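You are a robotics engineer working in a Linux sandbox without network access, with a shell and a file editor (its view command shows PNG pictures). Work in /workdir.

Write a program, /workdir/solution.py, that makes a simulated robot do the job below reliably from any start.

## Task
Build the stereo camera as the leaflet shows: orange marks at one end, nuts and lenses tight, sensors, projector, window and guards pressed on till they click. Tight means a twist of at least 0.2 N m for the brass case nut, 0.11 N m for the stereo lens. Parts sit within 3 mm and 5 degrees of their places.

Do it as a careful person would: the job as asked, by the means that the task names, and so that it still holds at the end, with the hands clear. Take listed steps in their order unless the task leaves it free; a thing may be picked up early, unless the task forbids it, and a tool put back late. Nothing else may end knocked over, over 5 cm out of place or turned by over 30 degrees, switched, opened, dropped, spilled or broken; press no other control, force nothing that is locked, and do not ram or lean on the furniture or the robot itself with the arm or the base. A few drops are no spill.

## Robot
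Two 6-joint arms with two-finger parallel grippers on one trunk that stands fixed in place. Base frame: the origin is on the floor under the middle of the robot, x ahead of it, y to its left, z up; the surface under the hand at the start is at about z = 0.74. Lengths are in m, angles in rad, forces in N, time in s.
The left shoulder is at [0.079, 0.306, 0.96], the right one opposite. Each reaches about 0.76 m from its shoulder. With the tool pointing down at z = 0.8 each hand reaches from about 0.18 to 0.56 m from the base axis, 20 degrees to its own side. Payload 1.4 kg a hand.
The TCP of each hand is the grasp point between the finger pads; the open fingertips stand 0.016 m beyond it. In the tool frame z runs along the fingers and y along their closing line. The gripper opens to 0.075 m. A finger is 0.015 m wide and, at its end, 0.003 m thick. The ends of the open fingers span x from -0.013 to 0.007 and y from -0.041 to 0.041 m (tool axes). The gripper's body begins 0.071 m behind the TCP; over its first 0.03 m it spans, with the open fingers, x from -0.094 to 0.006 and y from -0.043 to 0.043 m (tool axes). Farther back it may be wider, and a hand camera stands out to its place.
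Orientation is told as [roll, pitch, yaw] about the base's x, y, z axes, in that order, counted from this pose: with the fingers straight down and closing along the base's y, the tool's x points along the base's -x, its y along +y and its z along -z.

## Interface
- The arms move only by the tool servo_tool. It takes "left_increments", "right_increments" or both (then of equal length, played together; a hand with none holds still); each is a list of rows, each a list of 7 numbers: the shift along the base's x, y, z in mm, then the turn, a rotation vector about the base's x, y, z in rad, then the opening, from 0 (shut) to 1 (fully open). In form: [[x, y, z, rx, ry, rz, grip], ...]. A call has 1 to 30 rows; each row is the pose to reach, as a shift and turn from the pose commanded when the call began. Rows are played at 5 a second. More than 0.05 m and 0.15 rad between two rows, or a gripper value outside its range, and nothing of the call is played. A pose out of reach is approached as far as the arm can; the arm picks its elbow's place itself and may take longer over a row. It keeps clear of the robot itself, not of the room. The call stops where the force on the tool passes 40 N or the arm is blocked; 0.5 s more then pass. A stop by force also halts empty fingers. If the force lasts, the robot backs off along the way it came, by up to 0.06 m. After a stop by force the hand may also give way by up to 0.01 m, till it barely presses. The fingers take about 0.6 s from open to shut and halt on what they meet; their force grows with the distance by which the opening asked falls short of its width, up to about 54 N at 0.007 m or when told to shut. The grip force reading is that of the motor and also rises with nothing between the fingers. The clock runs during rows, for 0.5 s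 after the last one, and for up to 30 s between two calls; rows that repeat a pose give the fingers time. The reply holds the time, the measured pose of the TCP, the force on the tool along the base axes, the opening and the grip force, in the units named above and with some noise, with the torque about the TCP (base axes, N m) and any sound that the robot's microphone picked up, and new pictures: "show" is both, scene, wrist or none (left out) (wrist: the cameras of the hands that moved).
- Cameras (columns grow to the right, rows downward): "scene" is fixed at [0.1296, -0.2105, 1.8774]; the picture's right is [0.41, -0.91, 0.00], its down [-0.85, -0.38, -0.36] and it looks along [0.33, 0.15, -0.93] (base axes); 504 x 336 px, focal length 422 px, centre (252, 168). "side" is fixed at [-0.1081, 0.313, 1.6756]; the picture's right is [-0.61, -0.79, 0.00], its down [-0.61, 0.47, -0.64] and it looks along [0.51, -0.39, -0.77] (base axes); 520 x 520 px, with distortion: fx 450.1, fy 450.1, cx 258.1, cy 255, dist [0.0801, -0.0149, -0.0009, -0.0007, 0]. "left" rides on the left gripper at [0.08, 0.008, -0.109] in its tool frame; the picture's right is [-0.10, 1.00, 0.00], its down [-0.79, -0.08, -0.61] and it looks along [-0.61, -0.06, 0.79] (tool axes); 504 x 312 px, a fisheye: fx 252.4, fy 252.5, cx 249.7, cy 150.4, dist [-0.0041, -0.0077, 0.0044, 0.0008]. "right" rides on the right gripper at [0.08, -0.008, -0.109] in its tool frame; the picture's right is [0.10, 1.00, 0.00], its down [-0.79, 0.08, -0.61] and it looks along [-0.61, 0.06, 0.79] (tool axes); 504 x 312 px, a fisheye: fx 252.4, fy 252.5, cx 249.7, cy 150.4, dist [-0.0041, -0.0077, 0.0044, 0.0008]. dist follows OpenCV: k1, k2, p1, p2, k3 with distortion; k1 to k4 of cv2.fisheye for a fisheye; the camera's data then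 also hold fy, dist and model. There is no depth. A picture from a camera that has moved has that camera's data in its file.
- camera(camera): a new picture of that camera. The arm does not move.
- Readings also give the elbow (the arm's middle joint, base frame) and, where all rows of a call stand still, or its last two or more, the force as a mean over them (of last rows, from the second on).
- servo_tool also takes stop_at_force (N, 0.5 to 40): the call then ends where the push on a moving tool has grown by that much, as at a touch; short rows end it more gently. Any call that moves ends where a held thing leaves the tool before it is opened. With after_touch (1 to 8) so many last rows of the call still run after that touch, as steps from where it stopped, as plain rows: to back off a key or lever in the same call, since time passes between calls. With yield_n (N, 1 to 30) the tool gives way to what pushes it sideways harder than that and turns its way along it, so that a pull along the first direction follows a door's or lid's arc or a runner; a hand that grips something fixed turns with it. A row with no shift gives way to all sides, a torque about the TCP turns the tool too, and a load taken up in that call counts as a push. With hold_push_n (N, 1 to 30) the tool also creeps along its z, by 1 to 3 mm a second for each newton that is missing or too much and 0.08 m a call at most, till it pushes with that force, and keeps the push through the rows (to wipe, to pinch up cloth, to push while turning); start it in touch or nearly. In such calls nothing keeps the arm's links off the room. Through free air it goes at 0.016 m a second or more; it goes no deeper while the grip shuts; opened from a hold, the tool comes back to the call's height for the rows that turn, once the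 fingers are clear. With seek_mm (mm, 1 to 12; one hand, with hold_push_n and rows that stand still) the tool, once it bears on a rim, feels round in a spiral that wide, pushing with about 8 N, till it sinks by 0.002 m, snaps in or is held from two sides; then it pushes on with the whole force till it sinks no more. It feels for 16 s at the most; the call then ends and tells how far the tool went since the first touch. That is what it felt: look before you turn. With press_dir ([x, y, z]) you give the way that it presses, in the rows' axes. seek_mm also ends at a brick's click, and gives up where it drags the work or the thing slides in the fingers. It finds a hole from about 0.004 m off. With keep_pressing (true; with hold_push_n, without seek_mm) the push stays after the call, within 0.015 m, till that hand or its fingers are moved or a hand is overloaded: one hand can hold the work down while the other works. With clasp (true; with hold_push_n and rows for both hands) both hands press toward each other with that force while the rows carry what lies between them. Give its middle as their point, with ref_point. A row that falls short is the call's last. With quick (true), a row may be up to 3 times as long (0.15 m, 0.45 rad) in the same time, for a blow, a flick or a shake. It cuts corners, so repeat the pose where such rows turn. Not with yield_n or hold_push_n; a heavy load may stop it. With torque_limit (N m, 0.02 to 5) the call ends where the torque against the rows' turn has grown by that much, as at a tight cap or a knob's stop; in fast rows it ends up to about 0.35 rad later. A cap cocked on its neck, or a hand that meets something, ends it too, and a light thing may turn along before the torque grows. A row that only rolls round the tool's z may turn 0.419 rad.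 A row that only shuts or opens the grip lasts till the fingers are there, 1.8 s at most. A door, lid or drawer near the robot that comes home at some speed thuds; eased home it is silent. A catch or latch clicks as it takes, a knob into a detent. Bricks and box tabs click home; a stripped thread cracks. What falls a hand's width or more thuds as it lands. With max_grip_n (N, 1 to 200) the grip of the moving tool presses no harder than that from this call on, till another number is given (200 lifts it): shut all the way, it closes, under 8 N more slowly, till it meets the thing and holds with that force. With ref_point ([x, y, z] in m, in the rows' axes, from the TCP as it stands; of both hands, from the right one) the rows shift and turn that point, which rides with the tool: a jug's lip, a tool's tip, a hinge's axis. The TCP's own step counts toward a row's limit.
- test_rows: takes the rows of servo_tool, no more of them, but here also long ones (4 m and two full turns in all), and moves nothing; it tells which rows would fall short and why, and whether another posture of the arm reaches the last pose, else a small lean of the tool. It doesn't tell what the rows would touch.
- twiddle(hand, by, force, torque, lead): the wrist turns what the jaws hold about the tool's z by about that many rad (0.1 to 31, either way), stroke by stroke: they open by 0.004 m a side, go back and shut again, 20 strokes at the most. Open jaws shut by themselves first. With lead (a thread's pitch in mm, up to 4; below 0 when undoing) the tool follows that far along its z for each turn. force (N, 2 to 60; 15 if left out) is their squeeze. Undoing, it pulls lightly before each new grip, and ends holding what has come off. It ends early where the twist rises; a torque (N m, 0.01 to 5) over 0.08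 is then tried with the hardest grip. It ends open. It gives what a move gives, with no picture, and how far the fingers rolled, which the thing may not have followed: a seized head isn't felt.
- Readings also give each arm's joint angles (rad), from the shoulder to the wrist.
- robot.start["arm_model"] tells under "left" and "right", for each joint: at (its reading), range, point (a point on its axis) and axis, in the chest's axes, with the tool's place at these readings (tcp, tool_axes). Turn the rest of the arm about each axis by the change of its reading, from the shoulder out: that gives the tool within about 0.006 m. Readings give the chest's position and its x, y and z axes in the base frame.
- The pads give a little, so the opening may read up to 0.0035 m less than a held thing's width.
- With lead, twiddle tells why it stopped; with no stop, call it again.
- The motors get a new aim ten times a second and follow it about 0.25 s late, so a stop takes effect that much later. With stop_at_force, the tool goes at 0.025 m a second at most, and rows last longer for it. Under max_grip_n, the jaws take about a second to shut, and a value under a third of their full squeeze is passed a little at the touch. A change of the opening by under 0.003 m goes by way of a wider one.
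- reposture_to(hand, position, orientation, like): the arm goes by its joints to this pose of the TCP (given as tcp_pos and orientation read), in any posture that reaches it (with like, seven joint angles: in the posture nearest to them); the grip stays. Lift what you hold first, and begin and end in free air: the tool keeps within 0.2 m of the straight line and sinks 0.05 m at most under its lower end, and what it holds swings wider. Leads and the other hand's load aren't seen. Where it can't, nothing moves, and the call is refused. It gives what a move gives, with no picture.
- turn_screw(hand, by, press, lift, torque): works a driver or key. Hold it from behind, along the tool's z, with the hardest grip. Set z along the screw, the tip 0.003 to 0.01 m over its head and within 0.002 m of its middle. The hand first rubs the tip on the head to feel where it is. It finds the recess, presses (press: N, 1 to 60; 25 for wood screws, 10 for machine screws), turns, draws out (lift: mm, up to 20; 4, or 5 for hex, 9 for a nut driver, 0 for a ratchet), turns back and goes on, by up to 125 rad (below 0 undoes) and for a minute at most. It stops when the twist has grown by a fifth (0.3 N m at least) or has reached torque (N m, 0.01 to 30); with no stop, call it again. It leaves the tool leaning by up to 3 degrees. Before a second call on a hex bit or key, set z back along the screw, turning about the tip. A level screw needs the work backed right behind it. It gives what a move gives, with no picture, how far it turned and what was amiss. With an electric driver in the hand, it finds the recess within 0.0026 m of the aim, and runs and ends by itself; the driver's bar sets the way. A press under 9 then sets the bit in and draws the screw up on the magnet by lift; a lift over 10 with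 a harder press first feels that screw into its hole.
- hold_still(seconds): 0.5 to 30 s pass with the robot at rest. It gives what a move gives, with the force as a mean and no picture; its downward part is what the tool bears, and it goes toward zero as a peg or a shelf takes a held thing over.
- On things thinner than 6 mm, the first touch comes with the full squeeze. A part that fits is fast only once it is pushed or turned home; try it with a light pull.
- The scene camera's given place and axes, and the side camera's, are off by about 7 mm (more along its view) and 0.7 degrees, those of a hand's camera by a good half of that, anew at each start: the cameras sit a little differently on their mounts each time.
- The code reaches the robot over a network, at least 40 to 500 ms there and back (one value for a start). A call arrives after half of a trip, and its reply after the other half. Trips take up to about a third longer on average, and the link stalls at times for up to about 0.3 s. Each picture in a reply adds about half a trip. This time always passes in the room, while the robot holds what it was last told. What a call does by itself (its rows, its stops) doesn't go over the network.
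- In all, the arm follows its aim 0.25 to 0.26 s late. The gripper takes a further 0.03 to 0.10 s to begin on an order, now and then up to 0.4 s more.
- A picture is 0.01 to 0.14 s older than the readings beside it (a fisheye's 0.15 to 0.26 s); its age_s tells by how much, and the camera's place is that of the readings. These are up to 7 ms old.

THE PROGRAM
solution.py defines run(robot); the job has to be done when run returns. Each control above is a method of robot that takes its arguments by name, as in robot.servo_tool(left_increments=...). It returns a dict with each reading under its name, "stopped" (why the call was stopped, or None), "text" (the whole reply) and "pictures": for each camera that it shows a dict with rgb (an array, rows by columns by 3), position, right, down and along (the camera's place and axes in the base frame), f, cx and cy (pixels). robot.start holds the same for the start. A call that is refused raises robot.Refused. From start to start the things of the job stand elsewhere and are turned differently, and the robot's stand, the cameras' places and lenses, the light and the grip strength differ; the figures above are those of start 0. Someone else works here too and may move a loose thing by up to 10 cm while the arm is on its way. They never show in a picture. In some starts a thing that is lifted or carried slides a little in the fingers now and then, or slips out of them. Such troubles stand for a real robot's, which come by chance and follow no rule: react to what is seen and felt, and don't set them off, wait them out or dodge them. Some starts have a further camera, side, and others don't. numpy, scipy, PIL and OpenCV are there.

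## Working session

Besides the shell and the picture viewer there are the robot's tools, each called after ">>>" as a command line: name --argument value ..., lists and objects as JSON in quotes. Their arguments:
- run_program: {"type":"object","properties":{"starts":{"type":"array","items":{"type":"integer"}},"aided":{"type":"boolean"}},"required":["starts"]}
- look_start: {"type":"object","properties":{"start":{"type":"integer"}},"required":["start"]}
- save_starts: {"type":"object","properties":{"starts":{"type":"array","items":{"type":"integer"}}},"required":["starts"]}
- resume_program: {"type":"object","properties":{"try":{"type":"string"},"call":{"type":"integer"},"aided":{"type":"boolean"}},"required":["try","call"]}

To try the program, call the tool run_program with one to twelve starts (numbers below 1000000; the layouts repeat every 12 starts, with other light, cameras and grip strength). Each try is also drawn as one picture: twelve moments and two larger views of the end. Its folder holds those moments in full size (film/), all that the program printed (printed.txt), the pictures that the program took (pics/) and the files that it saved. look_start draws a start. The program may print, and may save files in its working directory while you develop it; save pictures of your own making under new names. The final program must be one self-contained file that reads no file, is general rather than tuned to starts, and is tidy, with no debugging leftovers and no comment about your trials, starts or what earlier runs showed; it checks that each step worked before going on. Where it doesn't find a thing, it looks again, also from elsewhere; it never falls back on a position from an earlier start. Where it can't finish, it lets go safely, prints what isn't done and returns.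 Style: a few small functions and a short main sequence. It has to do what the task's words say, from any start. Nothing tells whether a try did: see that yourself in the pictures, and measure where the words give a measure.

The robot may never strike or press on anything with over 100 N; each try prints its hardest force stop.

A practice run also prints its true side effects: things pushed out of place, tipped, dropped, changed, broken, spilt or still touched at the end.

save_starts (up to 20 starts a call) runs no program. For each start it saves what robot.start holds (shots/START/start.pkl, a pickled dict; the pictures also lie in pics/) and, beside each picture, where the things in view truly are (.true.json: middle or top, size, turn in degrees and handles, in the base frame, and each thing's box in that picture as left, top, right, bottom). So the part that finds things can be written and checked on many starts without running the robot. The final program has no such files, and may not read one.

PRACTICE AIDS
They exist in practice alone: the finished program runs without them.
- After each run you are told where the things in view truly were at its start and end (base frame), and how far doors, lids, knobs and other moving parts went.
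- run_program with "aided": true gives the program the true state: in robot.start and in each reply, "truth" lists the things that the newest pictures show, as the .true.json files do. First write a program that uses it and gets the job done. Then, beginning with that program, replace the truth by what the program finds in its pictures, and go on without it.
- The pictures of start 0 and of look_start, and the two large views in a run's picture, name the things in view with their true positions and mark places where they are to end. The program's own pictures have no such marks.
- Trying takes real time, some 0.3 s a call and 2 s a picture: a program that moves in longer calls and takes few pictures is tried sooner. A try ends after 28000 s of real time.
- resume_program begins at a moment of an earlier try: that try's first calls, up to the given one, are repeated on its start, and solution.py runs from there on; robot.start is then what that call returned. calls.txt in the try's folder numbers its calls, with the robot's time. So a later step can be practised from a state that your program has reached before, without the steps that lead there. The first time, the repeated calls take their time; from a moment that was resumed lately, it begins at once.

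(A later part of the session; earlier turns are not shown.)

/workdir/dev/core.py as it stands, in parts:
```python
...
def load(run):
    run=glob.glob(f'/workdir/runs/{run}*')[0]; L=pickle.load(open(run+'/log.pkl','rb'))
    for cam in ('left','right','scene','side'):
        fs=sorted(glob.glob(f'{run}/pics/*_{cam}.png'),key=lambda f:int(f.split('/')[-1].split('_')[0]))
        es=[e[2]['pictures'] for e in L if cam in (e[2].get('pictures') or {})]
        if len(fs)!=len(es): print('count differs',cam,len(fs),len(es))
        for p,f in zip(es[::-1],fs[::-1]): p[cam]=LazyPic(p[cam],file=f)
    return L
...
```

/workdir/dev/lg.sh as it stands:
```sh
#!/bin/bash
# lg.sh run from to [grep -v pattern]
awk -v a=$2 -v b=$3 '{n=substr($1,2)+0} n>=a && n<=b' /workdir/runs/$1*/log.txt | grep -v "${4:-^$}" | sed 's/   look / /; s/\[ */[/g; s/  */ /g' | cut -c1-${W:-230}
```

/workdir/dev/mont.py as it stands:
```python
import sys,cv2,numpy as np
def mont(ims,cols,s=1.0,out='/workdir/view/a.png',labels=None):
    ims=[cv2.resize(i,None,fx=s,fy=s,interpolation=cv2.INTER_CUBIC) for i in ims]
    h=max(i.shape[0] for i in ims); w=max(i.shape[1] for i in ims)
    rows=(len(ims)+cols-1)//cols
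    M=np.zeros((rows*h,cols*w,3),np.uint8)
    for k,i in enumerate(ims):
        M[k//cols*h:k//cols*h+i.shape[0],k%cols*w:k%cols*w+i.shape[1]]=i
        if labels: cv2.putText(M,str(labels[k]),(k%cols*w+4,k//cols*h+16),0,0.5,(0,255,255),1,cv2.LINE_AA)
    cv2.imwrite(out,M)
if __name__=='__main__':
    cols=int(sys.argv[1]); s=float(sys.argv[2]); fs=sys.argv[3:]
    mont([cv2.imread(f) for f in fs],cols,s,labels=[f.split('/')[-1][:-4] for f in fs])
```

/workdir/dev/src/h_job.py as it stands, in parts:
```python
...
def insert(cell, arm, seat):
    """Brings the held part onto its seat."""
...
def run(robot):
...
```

```bash
cd /workdir; W=175 dev/lg.sh 021_start80 158 226; echo; W=175 dev/lg.sh 021_start76 160 212
```

```text
#158 426s straddle l(0.357 -0.027 0.763 y-55 t22) lag[-1.3 1.7 -3.6] F[-0.3 -1. 0.5] Mz0.04 w30.4 spacer B[-93.8 -119.3 0.2 y84.5 t0.0]T[-93 -118 0 y-171 t0] pla89/227 boa97/5
#160 430s pick_up l(0.355 -0.025 0.800 y-55 t21) lag[1.8 -1.4 3.7] F[-0.2 -0.2 -1.1] Mz-0.04 w12.5 spacer B[-94.1 -120.9 36.5 y-15.0 t1.3]T[-95 -121 37 y-171 t1] pla88/251 boa
#160 430s picked l(0.355 -0.025 0.800 y-55 t21) lag[1.8 -1.4 3.7] F[-0.2 -0.2 -1.1] Mz-0.04 w12.5 spacer B[-94.1 -120.9 36.5 y-15.0 t1.3]T[-95 -121 37 y-171 t1]
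#161 433s hover_over l(0.473 -0.008 0.844 y-41 t21) lag[1.4 2.4 -1.9] F[0.1 -0.1 0.9] Mz-0.06 w12.5 spacer B[-112.9 -1.2 80.9 y-0.5 t0.5]T[-113 -1 80 y-156 t1] pla90/424 boa88
#163 436s try_entry l(0.475 -0.008 0.831 y-41 t21) lag[-0.1 2.6 -3.8] F[-0.6 -0.2 0.7] Mz-0.03 w12.5 spacer B[-112.3 0.5 68.2 y-0.4 t0.6]T[-112 1 68 y-156 t1] pla88/403 boa85/
#165 439s try_entry l(0.473 -0.003 0.824 y-40 t20) lag[-5.4 5.7 -12.5] F[2.5 -2. 3.5] Mz0.00 w12.5 spacer B[-117.4 -1.8 60.4 y0.0 t0.1]T[-117 -1 60 y-156 t2] pla85/367 boa88/9
#166 441s try_entry l(0.473 -0.003 0.824 y-33 t20) lag[-3.3 4.2 -9.9] F[-1.7 1.2 1.5] Mz-0.06 w12.5 spacer B[-117.5 -1.3 60.2 y6.7 t0.5]T[-118 -1 60 y-149 t2] pla83/361 boa81/
#167 443s try_entry l(0.475 -0.004 0.818 y-47 t20) lag[-3.9 3.4 -4.4] F[-0.1 -0.6 0.1] Mz0.04 w12.5 spacer B[-115.6 -0.6 55.0 y-6.8 t7.7]T[-116 0 54 y-162 t2] pla88/375 boa82/
#167 443s entry True [0. 0.] 3
#169 447s push_home l(0.477 -0.006 0.805 y-47 t13) lag[-4.1 2.8 -30. ] F[-2.9 3. 7. ] Mz0.00 w12.5 spacer B[-115.5 0.2 42.0 y-6.5 t1.5]T[-116 1 40 y-163 t8] pla89/304 boa91/73
#170 449s push_home l(0.477 -0.006 0.804 y-47 t12) lag[-8.2 5.7 -38.3] F[-3.2 3.3 9.1] Mz0.00 w12.5 spacer B[-115.6 -0.2 41.1 y-6.6 t0.7]T[-116 1 40 y-163 t7] pla89/295 boa88/
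#171 450s home False 
#173 453s try_entry l(0.476 -0.007 0.823 y-40 t11) lag[0.8 0.5 4.1] F[0.5 0.6 -1.2] Mz-0.03 w12.5 spacer B[-115.0 -0.7 59.9 y-0.3 t0.4]T[-115 0 58 y-157 t7] pla76/340 boa!43/4
#181 463s try_entry l(0.476 -0.006 0.827 y-40 t11) lag[-7. 4.9 -22.1] F[-3.2 2.3 5.3] Mz0.01 w12.5 spacer B[-116.8 -0.6 63.8 y0.2 t0.2]T[-116 -2 62 y-156 t7] pla60/274 boa!26/
#182 465s try_entry l(0.477 -0.005 0.827 y-46 t11) lag[-6.2 3.5 -18.8] F[-0.9 0.6 5. ] Mz0.04 w12.5 spacer B[-117.6 -0.3 64.6 y-6.3 t0.4]T[-117 -1 62 y-163 t8] pla66/279 boa!2
#183 467s try_entry l(0.477 -0.008 0.827 y-34 t11) lag[-5.8 3.7 -19.2] F[-2.7 1.3 4. ] Mz-0.04 w12.5 spacer B[-115.5 -0.4 64.5 y6.6 t0.1]T[-115 -1 62 y-150 t8] pla58/274 boa!3
#184 469s try_entry l(0.477 -0.007 0.827 y-40 t11) lag[-5.3 4.4 -19.5] F[5.6 -2.8 5.7] Mz0.00 w12.5 spacer B[-115.8 0.0 64.6 y0.6 t0.2]T[-115 -1 62 y-156 t7] pla58/268 boa!26/
#184 469s entry False [0. 0.] 5
#186 472s try_entry l(0.478 -0.007 0.828 y-40 t11) lag[-0.2 0.2 -1.4] F[0.9 0.3 0.4] Mz0.03 w12.5 spacer B[-115.6 0.5 65.4 y0.5 t0.2]T[-115 0 63 y-156 t7] pla59/275 boa!25/26 
#187 475s try_entry l(0.478 -0.007 0.827 y-40 t12) lag[-12.3 8.3 -33.6] F[0.4 -0.3 7.7] Mz0.00 w12.5 spacer B[-115.6 0.4 64.3 y0.0 t0.5]T[-115 0 62 y-157 t7] pla58/270 boa!25/
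#188 477s try_entry l(0.478 -0.008 0.827 y-34 t12) lag[-10.7 7.1 -27.8] F[-0.1 -1.3 6.9] Mz-0.08 w12.5 spacer B[-114.7 0.8 64.3 y6.2 t0.8]T[-114 0 62 y-150 t7] pla59/282 boa!3
#189 479s try_entry l(0.479 -0.007 0.827 y-47 t12) lag[-11.3 7.9 -27.1] F[-2.4 1.7 6.4] Mz0.03 w12.5 spacer B[-115.3 1.4 63.9 y-6.5 t0.8]T[-115 0 62 y-163 t7] pla64/277 boa!31
#190 481s try_entry l(0.479 -0.008 0.827 y-41 t12) lag[-12.2 8.5 -27.2] F[-1.4 1.1 5.9] Mz-0.04 w12.5 spacer B[-114.7 1.5 63.9 y-0.5 t1.1]T[-114 1 62 y-157 t7] pla59/279 boa!2
#190 481s entry False [0. 0.] 8
#192 484s try_entry l(0.478 -0.007 0.827 y-40 t11) lag[0.1 -0.7 -0.5] F[2.2 -2.9 1.7] Mz-0.02 w12.5 spacer B[-115.5 0.2 64.4 y-0.2 t0.2]T[-115 -1 62 y-157 t8] pla59/273 boa!31
#194 488s try_entry l(0.478 -0.008 0.827 y-40 t11) lag[-8.6 5.6 -26.5] F[-2.1 2.3 7. ] Mz0.02 w12.5 spacer B[-115.0 0.4 64.4 y0.1 t0.1]T[-115 0 62 y-157 t8] pla59/275 boa!24/2
#195 490s try_entry l(0.478 -0.007 0.827 y-46 t11) lag[-7.5 3.9 -21.8] F[-3. 2.4 4.6] Mz0.04 w12.5 spacer B[-115.5 0.8 64.2 y-6.3 t0.1]T[-115 0 62 y-163 t8] pla63/272 boa!31/3
#196 492s try_entry l(0.478 -0.009 0.827 y-34 t12) lag[-8.5 3.8 -21.9] F[0.1 0.3 6.1] Mz-0.06 w12.5 spacer B[-114.0 1.0 64.1 y6.3 t0.6]T[-114 0 62 y-150 t7] pla57/271 boa!31/3
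#197 494s try_entry l(0.478 -0.008 0.827 y-39 t12) lag[-8.7 5.1 -21.7] F[2. -1. 5.5] Mz0.05 w12.5 spacer B[-114.3 1.2 64.1 y0.8 t0.7]T[-114 0 62 y-156 t7] pla57/265 boa!31/33 
#197 494s entry False [1.2 0. ] 6
#199 496s try_entry l(0.476 -0.007 0.827 y-40 t11) lag[1.1 -0.1 -0.5] F[2.8 -2.2 0.3] Mz0.01 w12.5 spacer B[-116.2 -1.5 64.5 y-0.0 t0.1]T[-116 -3 62 y-157 t8] pla61/278 boa!30
#207 507s try_entry l(0.478 -0.005 0.827 y-40 t11) lag[-8.2 7.3 -26.3] F[-0.4 -1. 6.6] Mz-0.01 w12.5 spacer B[-117.8 0.2 64.4 y0.0 t0.2]T[-117 -1 62 y-157 t8] pla60/276 boa!28
#208 509s try_entry l(0.478 -0.006 0.827 y-34 t11) lag[-7.1 6.4 -21.8] F[-2.4 2.3 5. ] Mz-0.05 w12.5 spacer B[-117.1 0.3 64.4 y6.6 t0.2]T[-117 -1 62 y-150 t8] pla57/271 boa!40
#209 511s try_entry l(0.479 -0.005 0.827 y-46 t11) lag[-7.2 6.1 -22. ] F[1.8 -1.1 5.8] Mz0.04 w12.5 spacer B[-117.7 1.2 64.4 y-6.1 t0.4]T[-117 0 62 y-163 t8] pla66/283 boa!30/
#210 513s try_entry l(0.478 -0.005 0.827 y-41 t12) lag[-8.6 5.5 -21.9] F[0.9 -0.6 5.8] Mz-0.06 w12.5 spacer B[-117.1 1.0 64.4 y-0.4 t0.6]T[-117 0 62 y-157 t7] pla61/285 boa!27
#210 513s entry False [-1.2 0. ] 6
#212 515s try_entry l(0.479 -0.006 0.827 y-40 t11) lag[-0.6 -0.7 -0.3] F[1.1 -0.8 0.5] Mz-0.02 w12.5 spacer B[-116.4 1.6 64.4 y-0.1 t0.1]T[-116 1 62 y-157 t8] pla62/291 boa!30
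#213 518s try_entry l(0.479 -0.006 0.827 y-40 t11) lag[-8.6 5.2 -26.4] F[-0.2 0.2 6.8] Mz0.00 w12.5 spacer B[-116.5 1.5 64.4 y-0.1 t0.4]T[-116 1 62 y-157 t8] pla60/281 boa!34/
#214 520s try_entry l(0.480 -0.006 0.827 y-46 t11) lag[-8.1 4. -21.7] F[-1.6 1.5 4.8] Mz0.04 w12.5 spacer B[-116.4 2.3 64.2 y-6.2 t0.2]T[-116 1 62 y-163 t8] pla62/263 boa!29/3
#215 522s try_entry l(0.479 -0.007 0.810 y-34 t11) lag[-8.3 3.5 -5.7] F[1.8 -0.4 1. ] Mz-0.01 w12.5 spacer B[-116.3 1.4 47.1 y6.2 t0.5]T[-116 1 45 y-151 t8] pla62/269 boa!46/4
#215 522s entry True [0. 1.2] 6
#217 526s push_home l(0.478 -0.006 0.791 y-34 t11) lag[-3.9 1.8 -16.4] F[-1.7 1.4 2.8] Mz-0.01 w12.5 spacer B[-116.7 0.5 28.0 y6.3 t0.3]T[-116 0 25 y-150 t8] pla56/201 boa!30/
#218 528s push_home l(0.478 -0.006 0.788 y-34 t11) lag[-8.3 4.9 -24.1] F[0.6 -0.1 4.6] Mz-0.02 w12.5 spacer B[-116.6 0.8 25.6 y6.6 t0.3]T[-116 0 24 y-150 t8] pla!53/186 boa!35
#219 530s home False 
#219 530s <#219 the spacer doesn't go onto its seat>
#219 530s SET DOWN [0.474, 0.076] -75
#220 534s scan_long l(0.469 0.073 0.822 y-25 t11) lag[-0.2 1.7 -0.7] F[1.2 -1.7 -0.7] Mz0.05 w12.5 spacer B[-196.0 -8.0 59.4 y14.7 t0.3]T[-190 -6 57 y-142 t7] pla58/249 she98/
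#221 537s set_down l(0.472 0.075 0.782 y-25 t11) lag[-0.5 1.6 -3.6] F[-2.2 0.5 0.9] Mz-0.01 w12.5 spacer B[-197.4 -5.1 19.0 y15.3 t0.5]T[-192 -2 18 y-142 t7] pla62/224 boa89/7
#225 543s set_down l(0.467 0.078 0.809 y-25 t10) lag[1.3 -0.1 4.2] F[0.6 -0.1 -1.1] Mz0.00 w29.6 spacer B[-200.9 -11.0 0.2 y15.4 t0.0]T[-195 -8 0 y-142 t0] pla58/215 boa92/94 
#225 543s PICK spacer B[-200.9 -11.0 0.2 y15.4 t0.0]T[-195 -8 0 y-142 t0] right merit 0.87 grip x0

#161 363s try_entry l(0.514 0.143 0.829 y-21 t22) lag[-1. -2.4 -3.3] F[0.5 0. 0.1] Mz0.03 w12.9 spacer B[-118.4 1.8 67.4 y0.5 t0.2]T[-119 1 67 y74 t0] pla90/384 boa96/90 pro93
#166 369s try_entry l(0.510 0.141 0.822 y-22 t22) lag[-8.7 1.6 -11.4] F[3. -0.7 4. ] Mz-0.03 w12.9 spacer B[-115.7 -2.4 60.2 y-0.3 t0.0]T[-116 -3 60 y74 t0] pla89/362 boa93/89
#167 371s try_entry l(0.510 0.139 0.822 y-15 t22) lag[-5.5 0.8 -9.3] F[-1.6 1.2 2.5] Mz-0.03 w12.9 spacer B[-115.4 -2.5 60.4 y6.0 t0.5]T[-116 -3 60 y80 t0] pla88/369 boa95/95 
#168 373s try_entry l(0.511 0.140 0.822 y-29 t21) lag[-5.2 0.8 -9.2] F[-2.8 0.3 2.7] Mz0.04 w12.9 spacer B[-114.2 -1.9 60.1 y-7.3 t0.8]T[-115 -2 60 y67 t0] pla85/366 boa92/81 
#169 375s try_entry l(0.512 0.141 0.820 y-22 t22) lag[-4.9 2.3 -8. ] F[-1.1 -0.1 2.4] Mz-0.04 w12.9 spacer B[-116.1 -0.4 58.9 y-0.8 t0.7]T[-117 -1 59 y73 t0] pla91/373 boa94/8
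#169 375s entry False [0. 0.] 3
#171 377s try_entry l(0.513 0.142 0.825 y-22 t22) lag[0.5 -0.5 0.1] F[1. -1.1 -0.8] Mz0.01 w12.9 spacer B[-116.9 -0.1 63.7 y-0.2 t0.4]T[-117 0 63 y74 t0] pla89/370 boa94/88 pr
#173 381s try_entry l(0.512 0.141 0.814 y-21 t22) lag[-13.2 5.2 -11. ] F[0.5 0.2 0.8] Mz-0.03 w12.9 spacer B[-116.6 -0.9 52.4 y0.1 t0.3]T[-117 0 52 y74 t0] pla91/356 boa88/82 
#173 381s entry True [0. 0.] 5
#175 385s push_home l(0.512 0.141 0.782 y-21 t22) lag[-6.5 1.4 -9.1] F[0.6 -0.4 1.7] Mz0.02 w12.9 spacer B[-116.5 -0.8 20.1 y0.1 t0.2]T[-117 0 20 y74 t0] pla92/319 boa92/61 pr
#176 386s home True 
#179 390s is_seated l(0.510 0.142 0.827 y-21 t22) lag[2.4 -1. 4.4] F[-1.1 0.3 -1. ] Mz0.02 w30.0 spacer B[-116.2 -0.4 19.2 y-0.0 t0.0]T[-116 0 19 y74 t0] pla91/347 boa93/82 pr
#179 390s SEATED True spacer B[-116.0 0.0 19.3 y-0.0 t0.0]T[-116 0 19 y74 t0]
#179 390s PICK spacer B[-42.2 -157.3 0.2 y83.5 t0.0]T[-43 -156 0 y-67 t0] right merit 0.87 grip x0
#181 399s scan_long r(0.361 0.059 0.823 y51 t22) lag[-0.8 0.8 -1.7] F[-2.3 -1.7 0.8] Mz-0.03 w30.0 spacer B[-42.2 -157.3 0.2 y83.3 t0.0]T[-43 -156 0 y-67 t0] pla93/133 boa89/9
#182 402s straddle r(0.359 0.062 0.794 y52 t22) lag[-1.5 0.1 -3.4] F[0.4 -0.1 -0.1] Mz-0.01 w30.0 spacer B[-42.2 -157.3 0.2 y84.4 t0.0]T[-43 -156 0 y-67 t0] pla99/86 boa93/65 
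#185 406s straddle r(0.357 0.064 0.764 y53 t22) lag[-0.3 -2. -3.9] F[0.9 0.1 1.3] Mz-0.04 w30.0 spacer B[-42.2 -157.3 0.2 y87.1 t0.0]T[-43 -156 0 y-67 t0] pla93/66 boa87/47 pr
#187 409s pick_up r(0.356 0.063 0.800 y54 t22) lag[1.4 1.3 4.6] F[0.3 0.1 0.5] Mz0.00 w13.1 spacer B[-42.3 -159.5 36.2 y34.8 t0.2]T[-43 -158 35 y-67 t0] pla99/151 boa91/90 pro
#187 409s picked r(0.356 0.063 0.800 y54 t22) lag[1.4 1.3 4.6] F[0.3 0.1 0.5] Mz0.00 w13.1 spacer B[-42.3 -159.5 36.2 y34.8 t0.2]T[-43 -158 35 y-67 t0]
#188 413s hover_over r(0.510 -0.094 0.843 y19 t22) lag[-0.3 -0.6 -0.8] F[0.9 -0.1 0.2] Mz0.06 w13.1 spacer B[113.6 0.5 79.0 y0.5 t0.2]T[113 1 78 y-101 t0] pla84/330 boa83/76 g
#190 416s try_entry r(0.511 -0.096 0.831 y19 t22) lag[-0. 0. -3.2] F[-0.8 0. 1.1] Mz0.00 w13.1 spacer B[115.6 0.8 67.3 y0.3 t0.3]T[115 1 67 y-101 t0] pla84/332 boa80/71 gua91/
#192 419s try_entry r(0.509 -0.097 0.823 y19 t22) lag[-7.6 -3. -11.4] F[-6.5 -2.1 0.3] Mz-0.02 w13.1 spacer B[116.7 -1.2 59.4 y-0.1 t0.3]T[116 -1 59 y-102 t1] pla87/335 boa78/
#193 421s try_entry r(0.510 -0.097 0.820 y25 t22) lag[-5.2 -2.9 -6.5] F[-1. 0.1 0.4] Mz-0.01 w13.1 spacer B[116.7 -1.7 54.8 y6.6 t6.1]T[116 0 56 y-95 t1] pla80/312 boa80/66 gu
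#193 421s entry True [0. 0.] 3
#195 425s push_home r(0.509 -0.097 0.789 y25 t28) lag[-8.4 -4.1 -13.6] F[0.2 1.7 2.7] Mz-0.02 w13.1 spacer B[115.8 0.3 23.7 y6.6 t0.0]T[116 0 24 y-95 t5] pla92/301 boa98/61 gu
#196 427s push_home r(0.509 -0.097 0.788 y25 t28) lag[-18.1 -8.1 -23.8] F[0.6 0.4 5.5] Mz-0.01 w13.1 spacer B[115.8 0.3 23.2 y6.6 t0.2]T[116 0 23 y-95 t5] pla93/299 boa97/60 g
#197 428s home False 
#199 431s try_entry r(0.511 -0.099 0.830 y19 t28) lag[-1. 1.7 -0.7] F[-0.9 -1. -0.7] Mz0.01 w13.1 spacer B[117.9 2.2 65.1 y-0.1 t0.1]T[117 2 65 y-102 t5] pla77/292 boa93/71 gu
#207 441s try_entry r(0.508 -0.098 0.820 y18 t28) lag[-17.7 -6.2 -16.7] F[1.4 0. 1.7] Mz0.05 w13.1 spacer B[116.9 -0.9 54.5 y-0.4 t0.3]T[116 -1 55 y-102 t5] pla81/291 boa94/64
#207 441s entry True [0. 0.] 5
#209 445s push_home r(0.510 -0.097 0.795 y19 t28) lag[-10.4 -3.3 -20.4] F[-0.8 -0.2 4.8] Mz0.01 w13.1 spacer B[115.0 4.0 29.3 y-0.4 t0.9]T[116 0 31 y-102 t5] pla77/255 boa96/6
#210 447s push_home r(0.510 -0.097 0.791 y18 t29) lag[-20.8 -8.8 -25.8] F[1.5 0.6 5. ] Mz0.02 w13.1 spacer B[115.0 3.8 25.5 y-0.4 t1.2]T[116 0 27 y-102 t5] pla76/250 boa98/65 
#211 448s home False 
#211 448s <#211 the spacer doesn't go onto its seat>
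#211 448s SET DOWN [0.594, -0.098] -90
#212 455s scan_long r(0.585 -0.101 0.829 y20 t28) lag[0.6 0.3 -3.6] F[-3.5 -0.7 0.4] Mz0.00 w13.1 spacer B[117.5 77.8 63.3 y1.3 t0.5]T[118 75 64 y-100 t5] pla86/185 boa89/102 
```

```bash
cd /workdir; cat dev/show.py | head -50; W=330 dev/lg.sh 021_start80 166 169 | cut -c170-; W=330 dev/lg.sh 021_start76 192 195 | cut -c170-;  W=330 dev/lg.sh 021_start74 165 198 | cut -c1-260
```

```text
import sys; sys.path.insert(0,'/workdir/dev')
from core import *
def show(run, idx, s=2):
    L=load(run); ims=[]
    for i in idx:
        n,k,o,notes=L[i]; h=notes.get('hand') or next(iter(o['pictures']))
        im=cv2.resize(o['pictures'][h]['rgb'][...,::-1].copy(),None,fx=s,fy=s,interpolation=cv2.INTER_CUBIC)
        for m in notes.get('matches',[]):
            for u,g in zip(m['pixels'],m['agrees']): cv2.circle(im,tuple(((u+.5)*s*16-8).round().astype(int)),12,((0,255,0) if m['ok'] else (255,255,0)) if g else (0,0,255),-1,cv2.LINE_AA,4)
        cv2.putText(im,f'{run[-2:]} #{i}',(5,20),0,.6,(0,255,255),2); ims.append(im)
    return ims
if __name__=='__main__':
    ims=[]
    for a in sys.argv[1:]:
        r,ii=a.split(':'); ims+=show(r,[int(i) for i in ii.split(',')])
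    while len(ims)%2 and len(ims)>1: ims.append(np.zeros_like(ims[0]))
    cv2.imwrite('/workdir/view/a.png',np.vstack([np.hstack(ims[i:i+2]) for i in range(0,len(ims),2)]))
boa81/83 pro88/94 sen94/102 spa*!50/19
boa82/80 pro88/83 sen93/84 spa*55/21

a91/73 pro88/73 sen90/52 spa*67/26
boa78/60 gua92/246 pro88/116 sen93/101 spa*78/35
/66 gua88/236 pro95/118 sen92/98 spa*65/32

/61 gua95/52 gua86/235 pro84/87 sen98/93 spa*!46/17
#165 402s hover_over r(0.428 -0.233 0.842 y11 t23) lag[2.5 0.1 -0.8] F[-0.6 -0.3 0.3] Mz-0.01 w12.9 spacer B[114.0 0.1 75.4 y0.6 t4.6]T[114 -2 78 y63 t1] pla92/353 she98/429 boa86/67 gua!24/8 pro83/111 sen99/101 spa*67/31
#167 404s try_entry r(0.427 -0.235 0.831 y11 t28) lag[0.1 -0.6 -2.2] F[0. -0.1 0.7] Mz0.01 w12.9 spacer B[115.3 1.5 65.8 y-0.0 t0.5]T[116 -2 68 y62 t6] pla86/316 she97/401 boa92/71 pro82/109 sen98/106 spa*71/29
#175 414s try_entry r(0.420 -0.236 0.823 y10 t26) lag[-5.5 -1. -5.8] F[-1.4 0.6 1.7] Mz0.00 w12.9 spacer B[117.1 -4.8 56.2 y-0.2 t1.4]T[118 -9 59 y62 t4] pla90/328 she96/396 boa95/74 gua100/30 pro96/122 sen96/105 spa*68/30
#175 414s entry True [0. 0.] 3
#177 418s push_home r(0.423 -0.236 0.821 y10 t28) lag[-6.4 -0.8 -37.5] F[-12.2 -2. 28.7] Mz0.03 w12.9 spacer B[116.0 -0.9 55.1 y-0.2 t0.8]T[117 -7 58 y62 t7] pla!33/118 she96/384 boa96/75 pro97/121 sen95/109 spa*69/31
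#178 420s push_home r(0.424 -0.236 0.821 y10 t29) lag[-18.5 -2.4 -43.6] F[-14.5 -2.3 29.4] Mz0.04 w12.9 spacer B[116.1 0.7 55.5 y-0.2 t1.4]T[117 -5 58 y62 t7] pla83/306 she96/379 boa95/73 pro98/121 sen97/111 spa*68/30
#179 421s home False 
#181 424s try_entry r(0.425 -0.235 0.833 y10 t28) lag[-0.2 -0.1 -3.6] F[-0.6 0.3 1.9] Mz0.02 w12.9 spacer B[115.8 1.0 67.5 y-0.3 t0.4]T[117 -5 70 y62 t6] pla83/305 she97/413 boa90/70 gua83/25 pro80/108 sen97/105 spa*73/32
#189 434s try_entry r(0.405 -0.238 0.813 y10 t23) lag[-0.6 0.3 -1.8] F[-0.1 0. 0.5] Mz-0.01 w12.9 spacer B[119.4 -21.7 46.5 y-0.0 t4.1]T[120 -25 50 y62 t2] pla90/273 she97/374 boa98/83 gua94/62 pro98/123 sen99/102 spa*62/24
#189 434s entry True [0. 0.] 5
#191 437s push_home r(0.417 -0.237 0.782 y10 t26) lag[-1.1 -0.4 -3.1] F[-1.5 0.6 1.7] Mz0.02 w12.9 spacer B[117.6 -8.5 15.8 y-0.2 t1.6]T[118 -13 18 y62 t4] pla83/259 she94/205 boa94/65 gua!55/17 pro90/100 win80/35 sen97/91 sen97/34 spa*!40/10
#192 439s home True 
#195 443s is_seated r(0.415 -0.237 0.830 y10 t26) lag[1.5 0.3 1.9] F[-0.1 0. -1.2] Mz-0.01 w29.7 spacer B[117.6 -5.0 12.8 y0.0 t1.8]T[118 -12 19 y62 t0] pla87/296 she98/380 boa99/74 gua94/63 pro85/115 sen95/104 spa57/39
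#196 445s view_from r(0.396 -0.272 0.901 y12 t11) lag[1.4 -0.2 -1.4] F[-1.2 0.9 -0.3] Mz-0.05 w74.9 spacer B[116.0 0.0 19.3 y0.0 t0.0]T[118 -12 19 y62 t0] pla96/418 she99/418 boa71/70
#197 448s view_from r(0.406 -0.283 0.872 y46 t20) lag[0.3 -0.5 -3.1] F[0. -0.4 1.3] Mz-0.01 w74.9 spacer B[114.5 -8.4 14.1 y-0.0 t0.5]T[118 -12 19 y62 t0] pla96/318 she99/302 spa99/73
#197 448s SEATED False spacer B[114.5 -8.4 14.1 y-0.0 t0.5]T[118 -12 19 y62 t0]
#197 448s <#197 the spacer doesn't sit on its seat>
#197 448s PICK spacer B[114.5 -8.4 14.1 y-0.0 t0.5]T[118 -12 19 y62 t0] right merit 0.38 grip x0
#198 453s scan_long r(0.422 -0.233 0.837 y-20 t23) lag[0.5 2.4 -1.5] F[-1.6 -1.3 0.5] Mz0.02 w29.6 spacer B[118.0 -11.0 18.1 y0.0 t0.7]T[118 -12 19 y62 t0] pla85/231 she100/343 boa69/63 gua93/253 gua92/106 pro94/135 win73/59 sen92/91 sen97/93 spa90/55
```

```bash
cd /workdir; cat > dev/zoom.py <<'EOF'
import sys; sys.path.insert(0,'/workdir/dev')
from core import *
def zoom(run, idx, s=5, box=(190,70,310,190)):
    L=load(run); ims=[]; x0,y0,x1,y1=box
    for i in idx:
        n,k,o,notes=L[i]; h=notes.get('hand') or next(iter(o['pictures']))
        im=cv2.resize(o['pictures'][h]['rgb'][y0:y1,x0:x1,::-1].copy(),None,fx=s,fy=s,interpolation=cv2.INTER_CUBIC)
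        for m in notes.get('matches',[]):
            if not m['held']: continue
            for u,g in zip(m['pixels'],m['agrees']): cv2.circle(im,tuple(((u-[x0,y0]+.5)*s*16-8).round().astype(int)),24,((0,255,0) if m['ok'] else (255,255,0)) if g else (0,0,255),-1,cv2.LINE_AA,4)
        cv2.putText(im,f'{run[-2:]} #{i}',(5,20),0,.6,(0,255,255),2); ims.append(im)
    return ims
if __name__=='__main__':
    ims=[]
    for a in sys.argv[1:]:
        r,ii=a.split(':'); ims+=zoom(r,[int(i) for i in ii.split(',')],4)
    while len(ims)%4 and len(ims)>3: ims.append(np.zeros_like(ims[0]))
    cv2.imwrite('/workdir/view/a.png',np.vstack([np.hstack(ims[i:i+4]) for i in range(0,len(ims),4)]))
EOF
python dev/zoom.py 021_start80:160,165,166,167 021_start76:187,190,192,193 021_start74:163,165,167,175 2>&1 | tail -3
```

```text
    n,k,o,notes=L[i]; h=notes.get('hand') or next(iter(o['pictures']))
                                             ~~~~^^^^^^^^^^^^^^^^^^^^^
StopIteration
```

View /workdir/view/a.png

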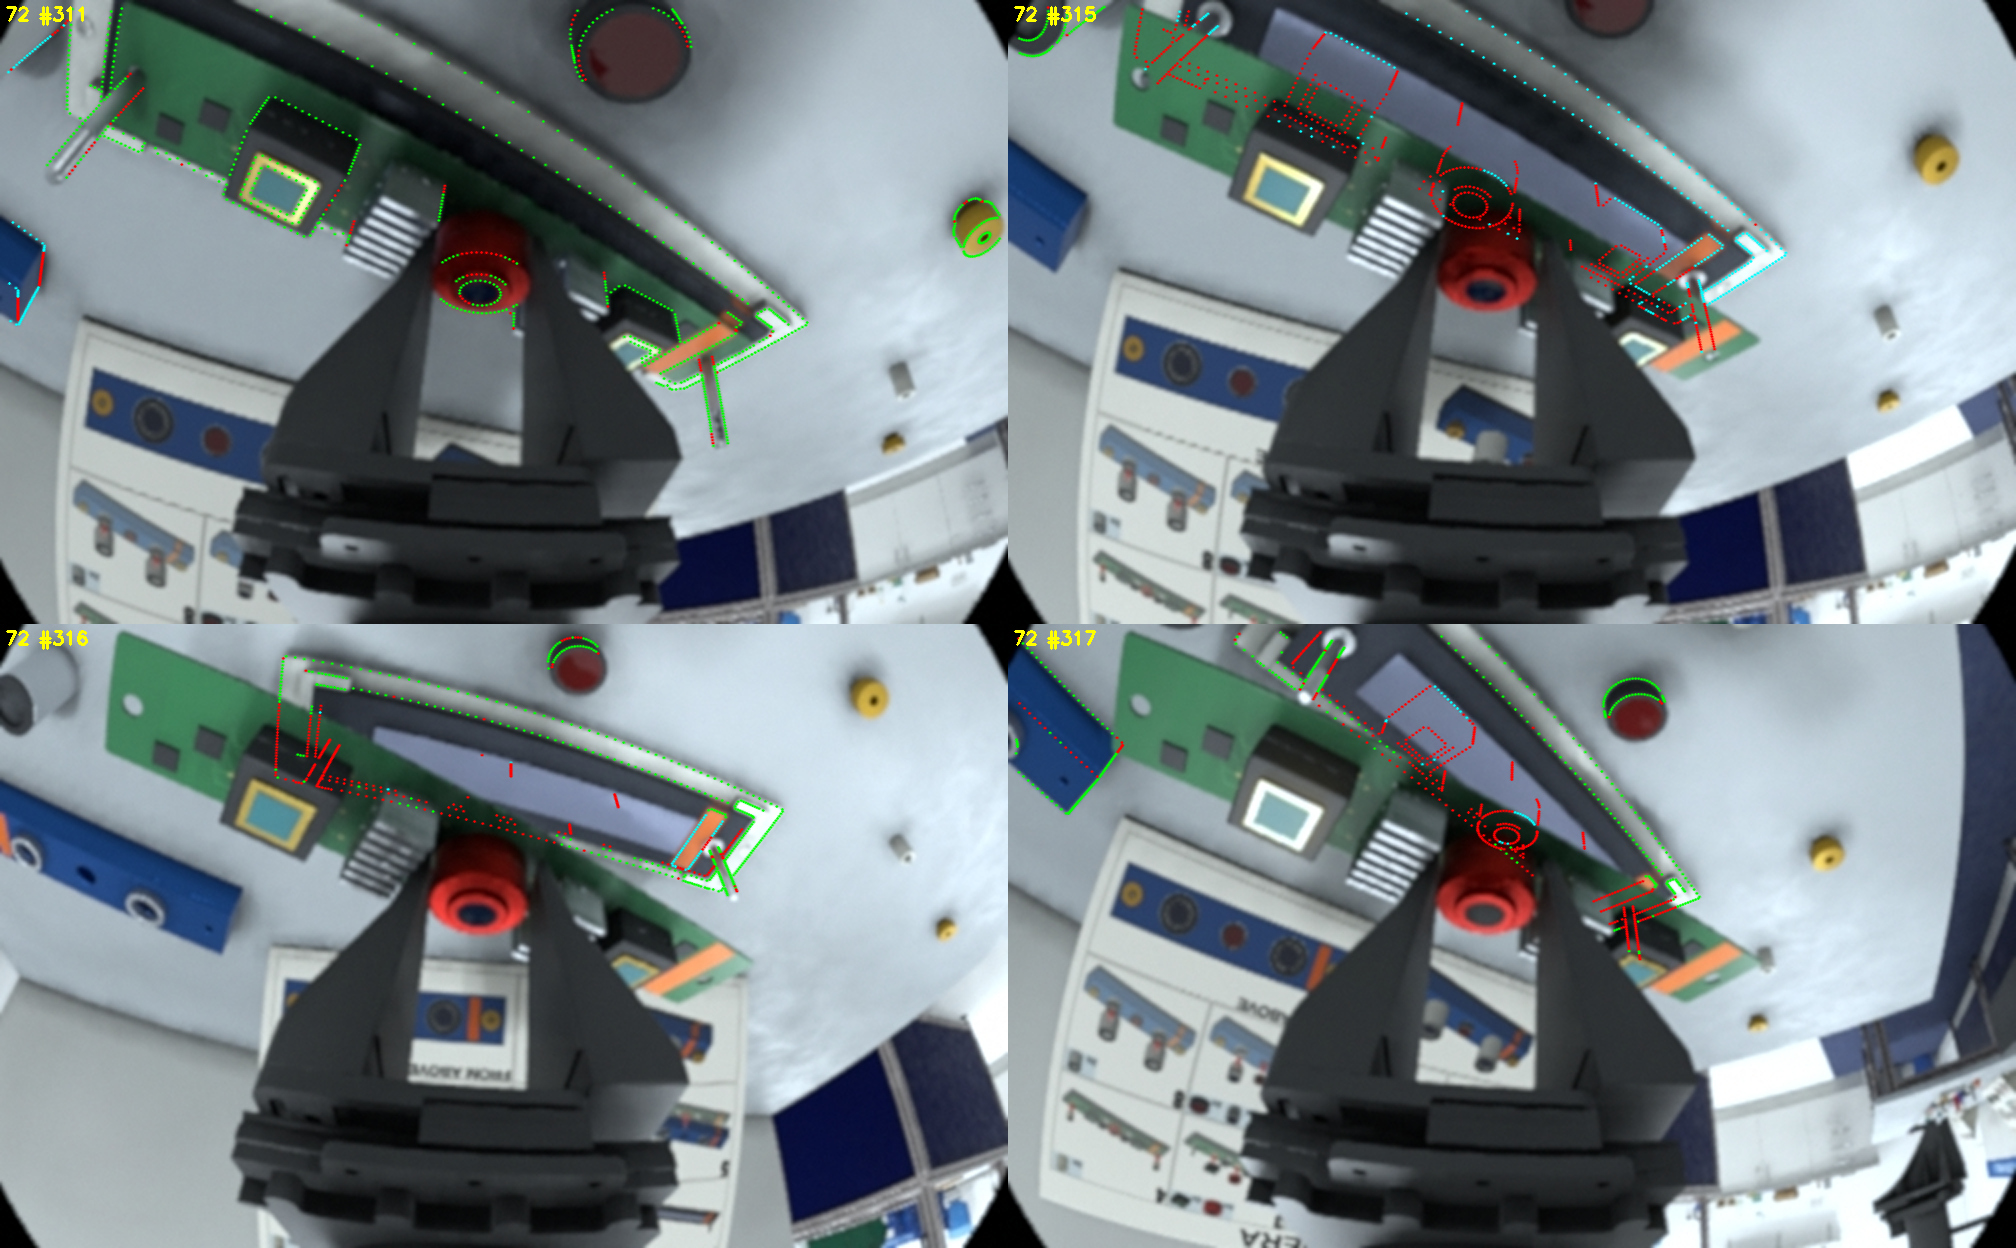

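```bash
cd /workdir; python dev/zoom.py 021_start80:160,165,166,167 021_start76:187,190,192,193 021_start74:164,165,167,175 2>&1 | tail -3
```

```text
(no output)
```

View /workdir/view/a.png

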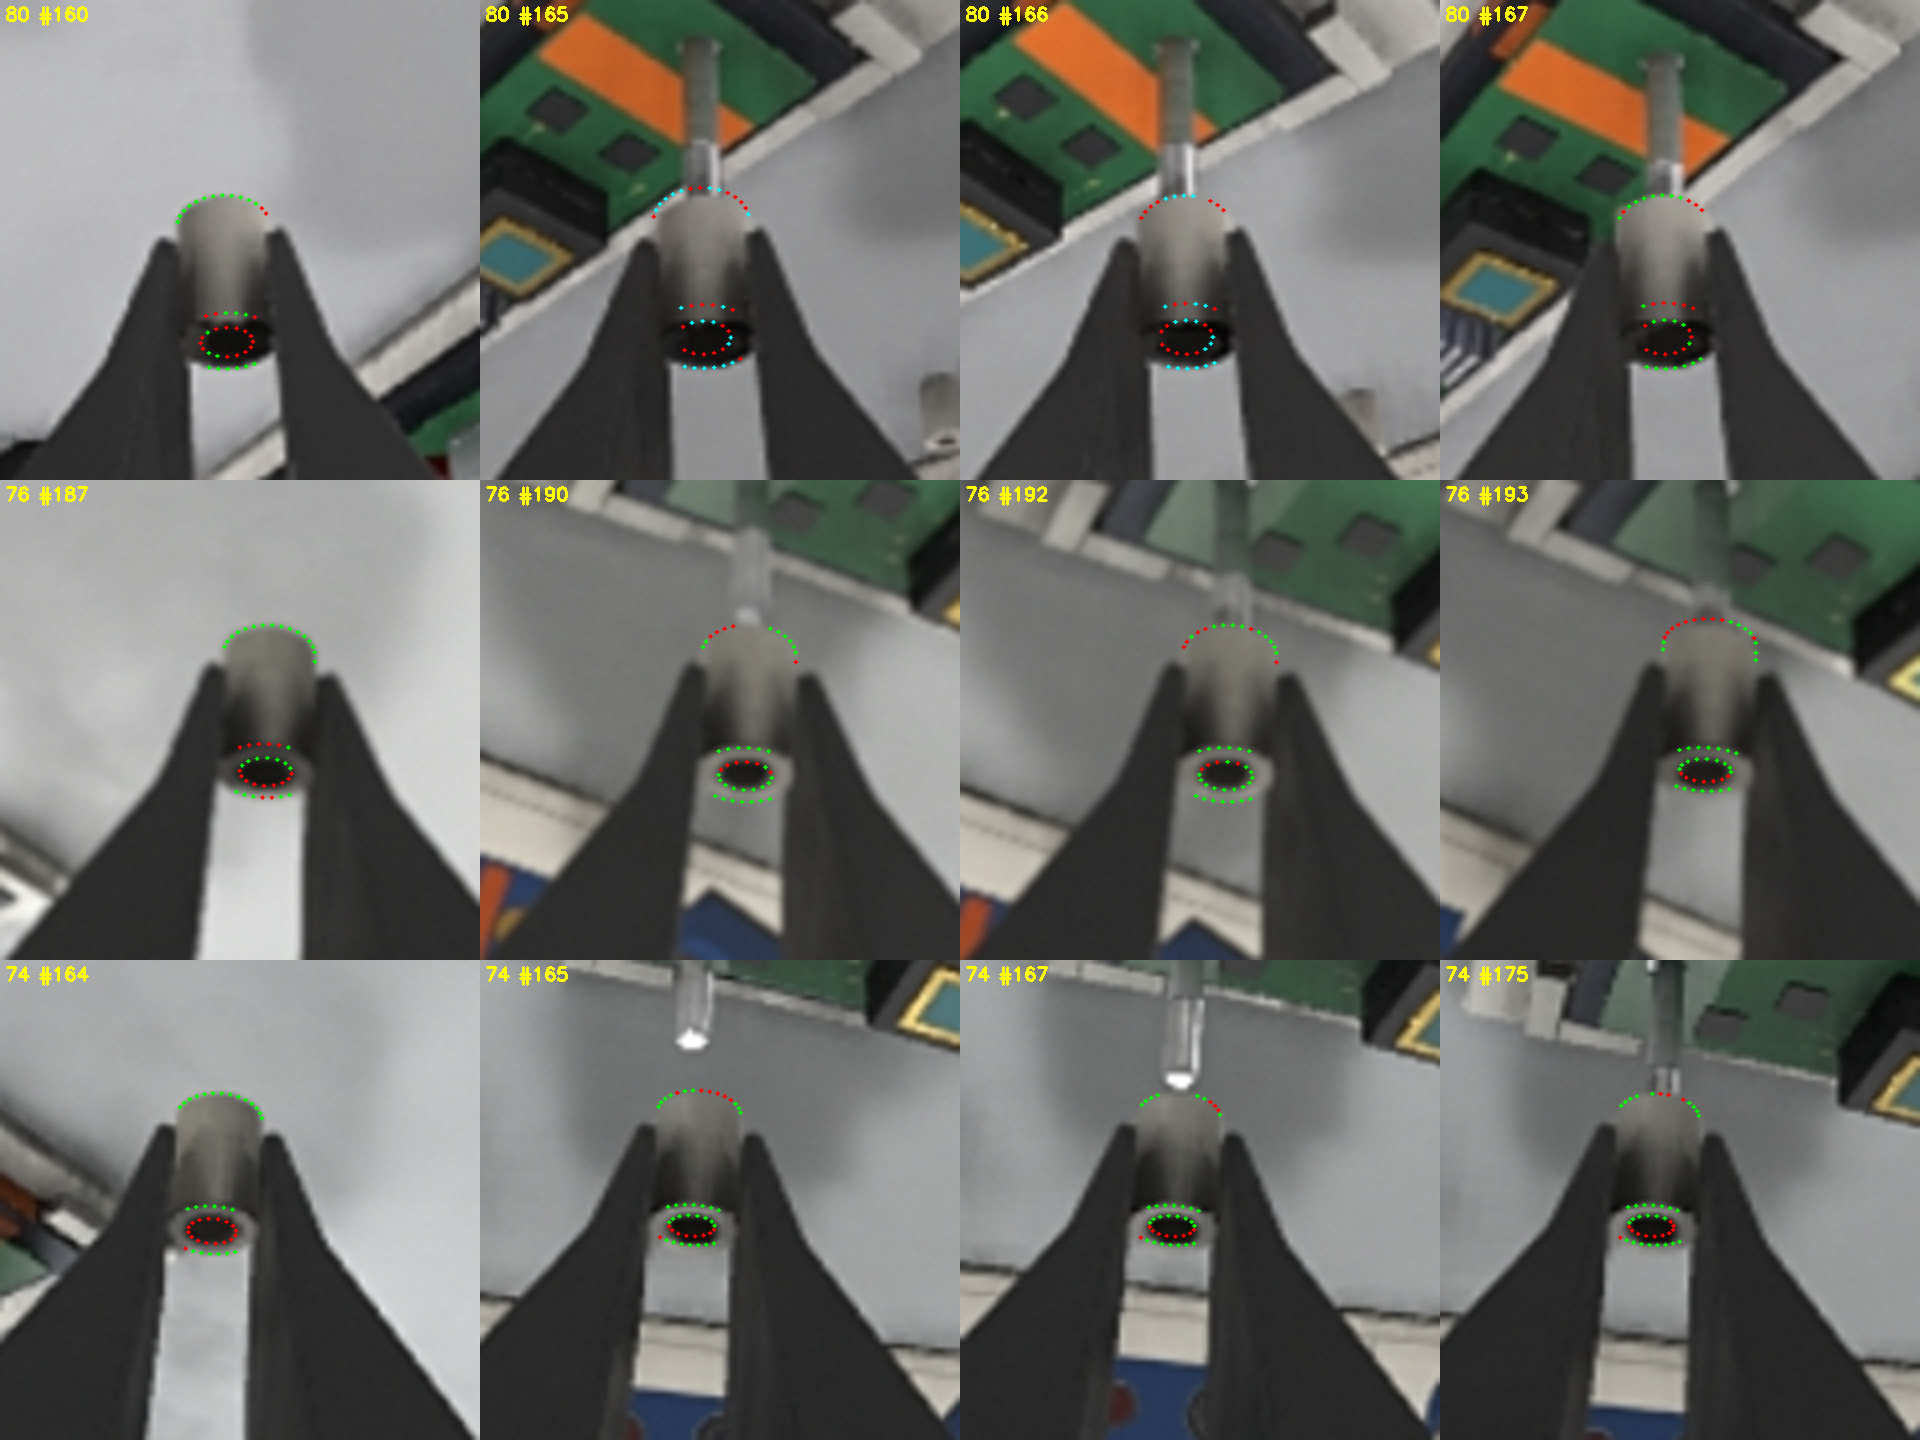

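```bash
cd /workdir; grep -n "PICK nut" runs/021_start79/log.txt | cut -c1-100; W=170 dev/lg.sh 021_start79 340 385; W=170 dev/lg.sh 021_start79 410 430 "twist\|torque"
```

```text
159:#189 464s PICK nut B[-277.9 -161.9 0.2 y90.2 t0.0]T[-278 -162 0 y-8 t0] left merit 0.84 grip x0
197:#286 714s PICK nut B[-451.9 -39.8 0.2 y82.0 t0.0]T[-452 -39 0 y100 t0] left merit 0.80 grip x0
#341 837s screw_down r(0.565 -0.083 0.808 y93 t35) lag[-4.5 -2.9 -3.1] F[2. 0.9 -1.1] Mz-0.03 w32.4 nut B[113.9 0.5 52.1 y0.0 t0.1]T[116 0 48 y-116 t0] pla!45/62 she94/20
#347 849s screw_down r(0.564 -0.083 0.807 y93 t35) lag[-2.4 -2.8 -3.2] F[-15.7 -2.9 -1.2] Mz0.00 w33.3 nut B[113.9 0.3 49.3 y-0.0 t0.1]T[116 0 48 y112 t0] pla77/85 she97/
#352 861s screw_down r(0.565 -0.082 0.805 y94 t35) lag[-4.6 -3.5 -4.3] F[-13.6 -2.2 -1.7] Mz-0.03 w33.6 nut B[113.9 0.4 49.6 y-0.0 t0.2]T[116 0 48 y-13 t0] pla71/84 she95
#357 872s screw_down r(0.565 -0.085 0.807 y93 t35) lag[-4. -3.1 -6.7] F[-17.9 -3. -2.2] Mz0.00 w33.3 nut B[113.9 0.4 49.6 y-0.0 t0.2]T[116 0 47 y-141 t0] pla70/82 she90/2
#362 884s screw_down r(0.567 -0.082 0.812 y93 t35) lag[-5.7 -3.3 -8.6] F[-17.6 -2.6 -1.8] Mz-0.03 w33.4 nut B[113.8 0.7 53.2 y-0.0 t0.2]T[116 0 47 y98 t0] pla!23/29 she!3
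#365 889s <#365 the fingers didn't hold the nut>
#366 893s screw_down r(0.572 -0.086 0.840 y94 t36) lag[1.8 0.9 1.7] F[-12.3 -2.8 -2.2] Mz0.01 w32.8 nut B[114.0 0.7 48.1 y0.0 t0.2]T[116 0 47 y98 t0] pla66/60 she96/324 n
#367 895s straddle r(0.572 -0.086 0.832 y94 t36) lag[0.8 0.6 5. ] F[10.6 1. 0.2] Mz0.04 w32.8 nut B[114.1 0.4 47.7 y0.0 t0.2]T[116 0 47 y98 t0] pla!10/10 she!25/85 nut!18
#372 901s straddle r(0.573 -0.083 0.816 y94 t36) lag[-2.5 -0.9 -4.4] F[-4.9 -2.1 0.4] Mz0.00 w32.8 nut B[114.1 0.2 47.6 y0.0 t0.2]T[116 0 47 y98 t0] pla75/82 she95/313 nu
#378 916s screw_down r(0.565 -0.083 0.804 y94 t35) lag[-2.4 -2. -5. ] F[-15.6 -2.4 -1.2] Mz-0.02 w32.7 nut B[114.1 0.1 47.6 y0.0 t0.2]T[116 0 47 y-27 t0] pla82/95 she94/2
#383 928s screw_down r(0.565 -0.084 0.806 y93 t35) lag[-4.6 -3. -6.7] F[-13.7 -3. -1.7] Mz-0.03 w33.5 nut B[114.1 0.3 48.2 y0.0 t0.2]T[116 0 46 y-151 t0] pla73/85 she92/2
#410 992s screw_down r(0.574 -0.092 0.810 y93 t34) lag[-9.5 4.1 -10. ] F[-16.3 -3.6 -1. ] Mz-0.07 w33.4 nut B[114.1 0.5 47.7 y0.0 t0.2]T[116 -3 47 y-60 t7] pla69/89 she!2
#416 1007s screw_down r(0.573 -0.088 0.808 y93 t35) lag[-11.7 -0.5 -12.3] F[-13.2 -2.2 -0.1] Mz-0.06 w33.6 nut B[114.1 0.5 47.7 y0.0 t0.2]T[116 -2 46 y171 t7] pla!42/54 s
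#422 1020s screw_down r(0.574 -0.090 0.810 y93 t35) lag[-11.5 -0. -11.5] F[-11.2 -3.1 0.7] Mz-0.05 w33.7 nut B[114.1 0.5 47.6 y0.0 t0.2]T[116 -2 46 y31 t6] pla63/82 she!1
#426 1026s !! None right hand out of reach, approached as far as the arm can: row 1 (row 1: the arm can't take that pose from this posture; short by 0.0 m and 0.052 rad)
#426 1026s SCREWED 22.32 nut B[114.1 0.5 47.6 y0.0 t0.2]T[116 -2 46 y31 t6]
#429 1033s screw_down r(0.578 -0.080 0.856 y94 t37) lag[-7.3 -3. -17.9] F[-15.7 -3.7 -1.8] Mz0.00 w33.4 nut B[114.1 0.5 47.6 y0.0 t0.2]T[115 1 50 y16 t1] pla!14/6 she!17/
#430 1035s straddle r(0.571 -0.081 0.843 y92 t38) lag[-8.1 -3.2 -13. ] F[-7.5 -1.5 -1.5] Mz0.00 w33.4 nut B[114.1 0.8 45.0 y0.0 t0.3]T[115 1 50 y16 t1] pla!34/19 she57/21
```

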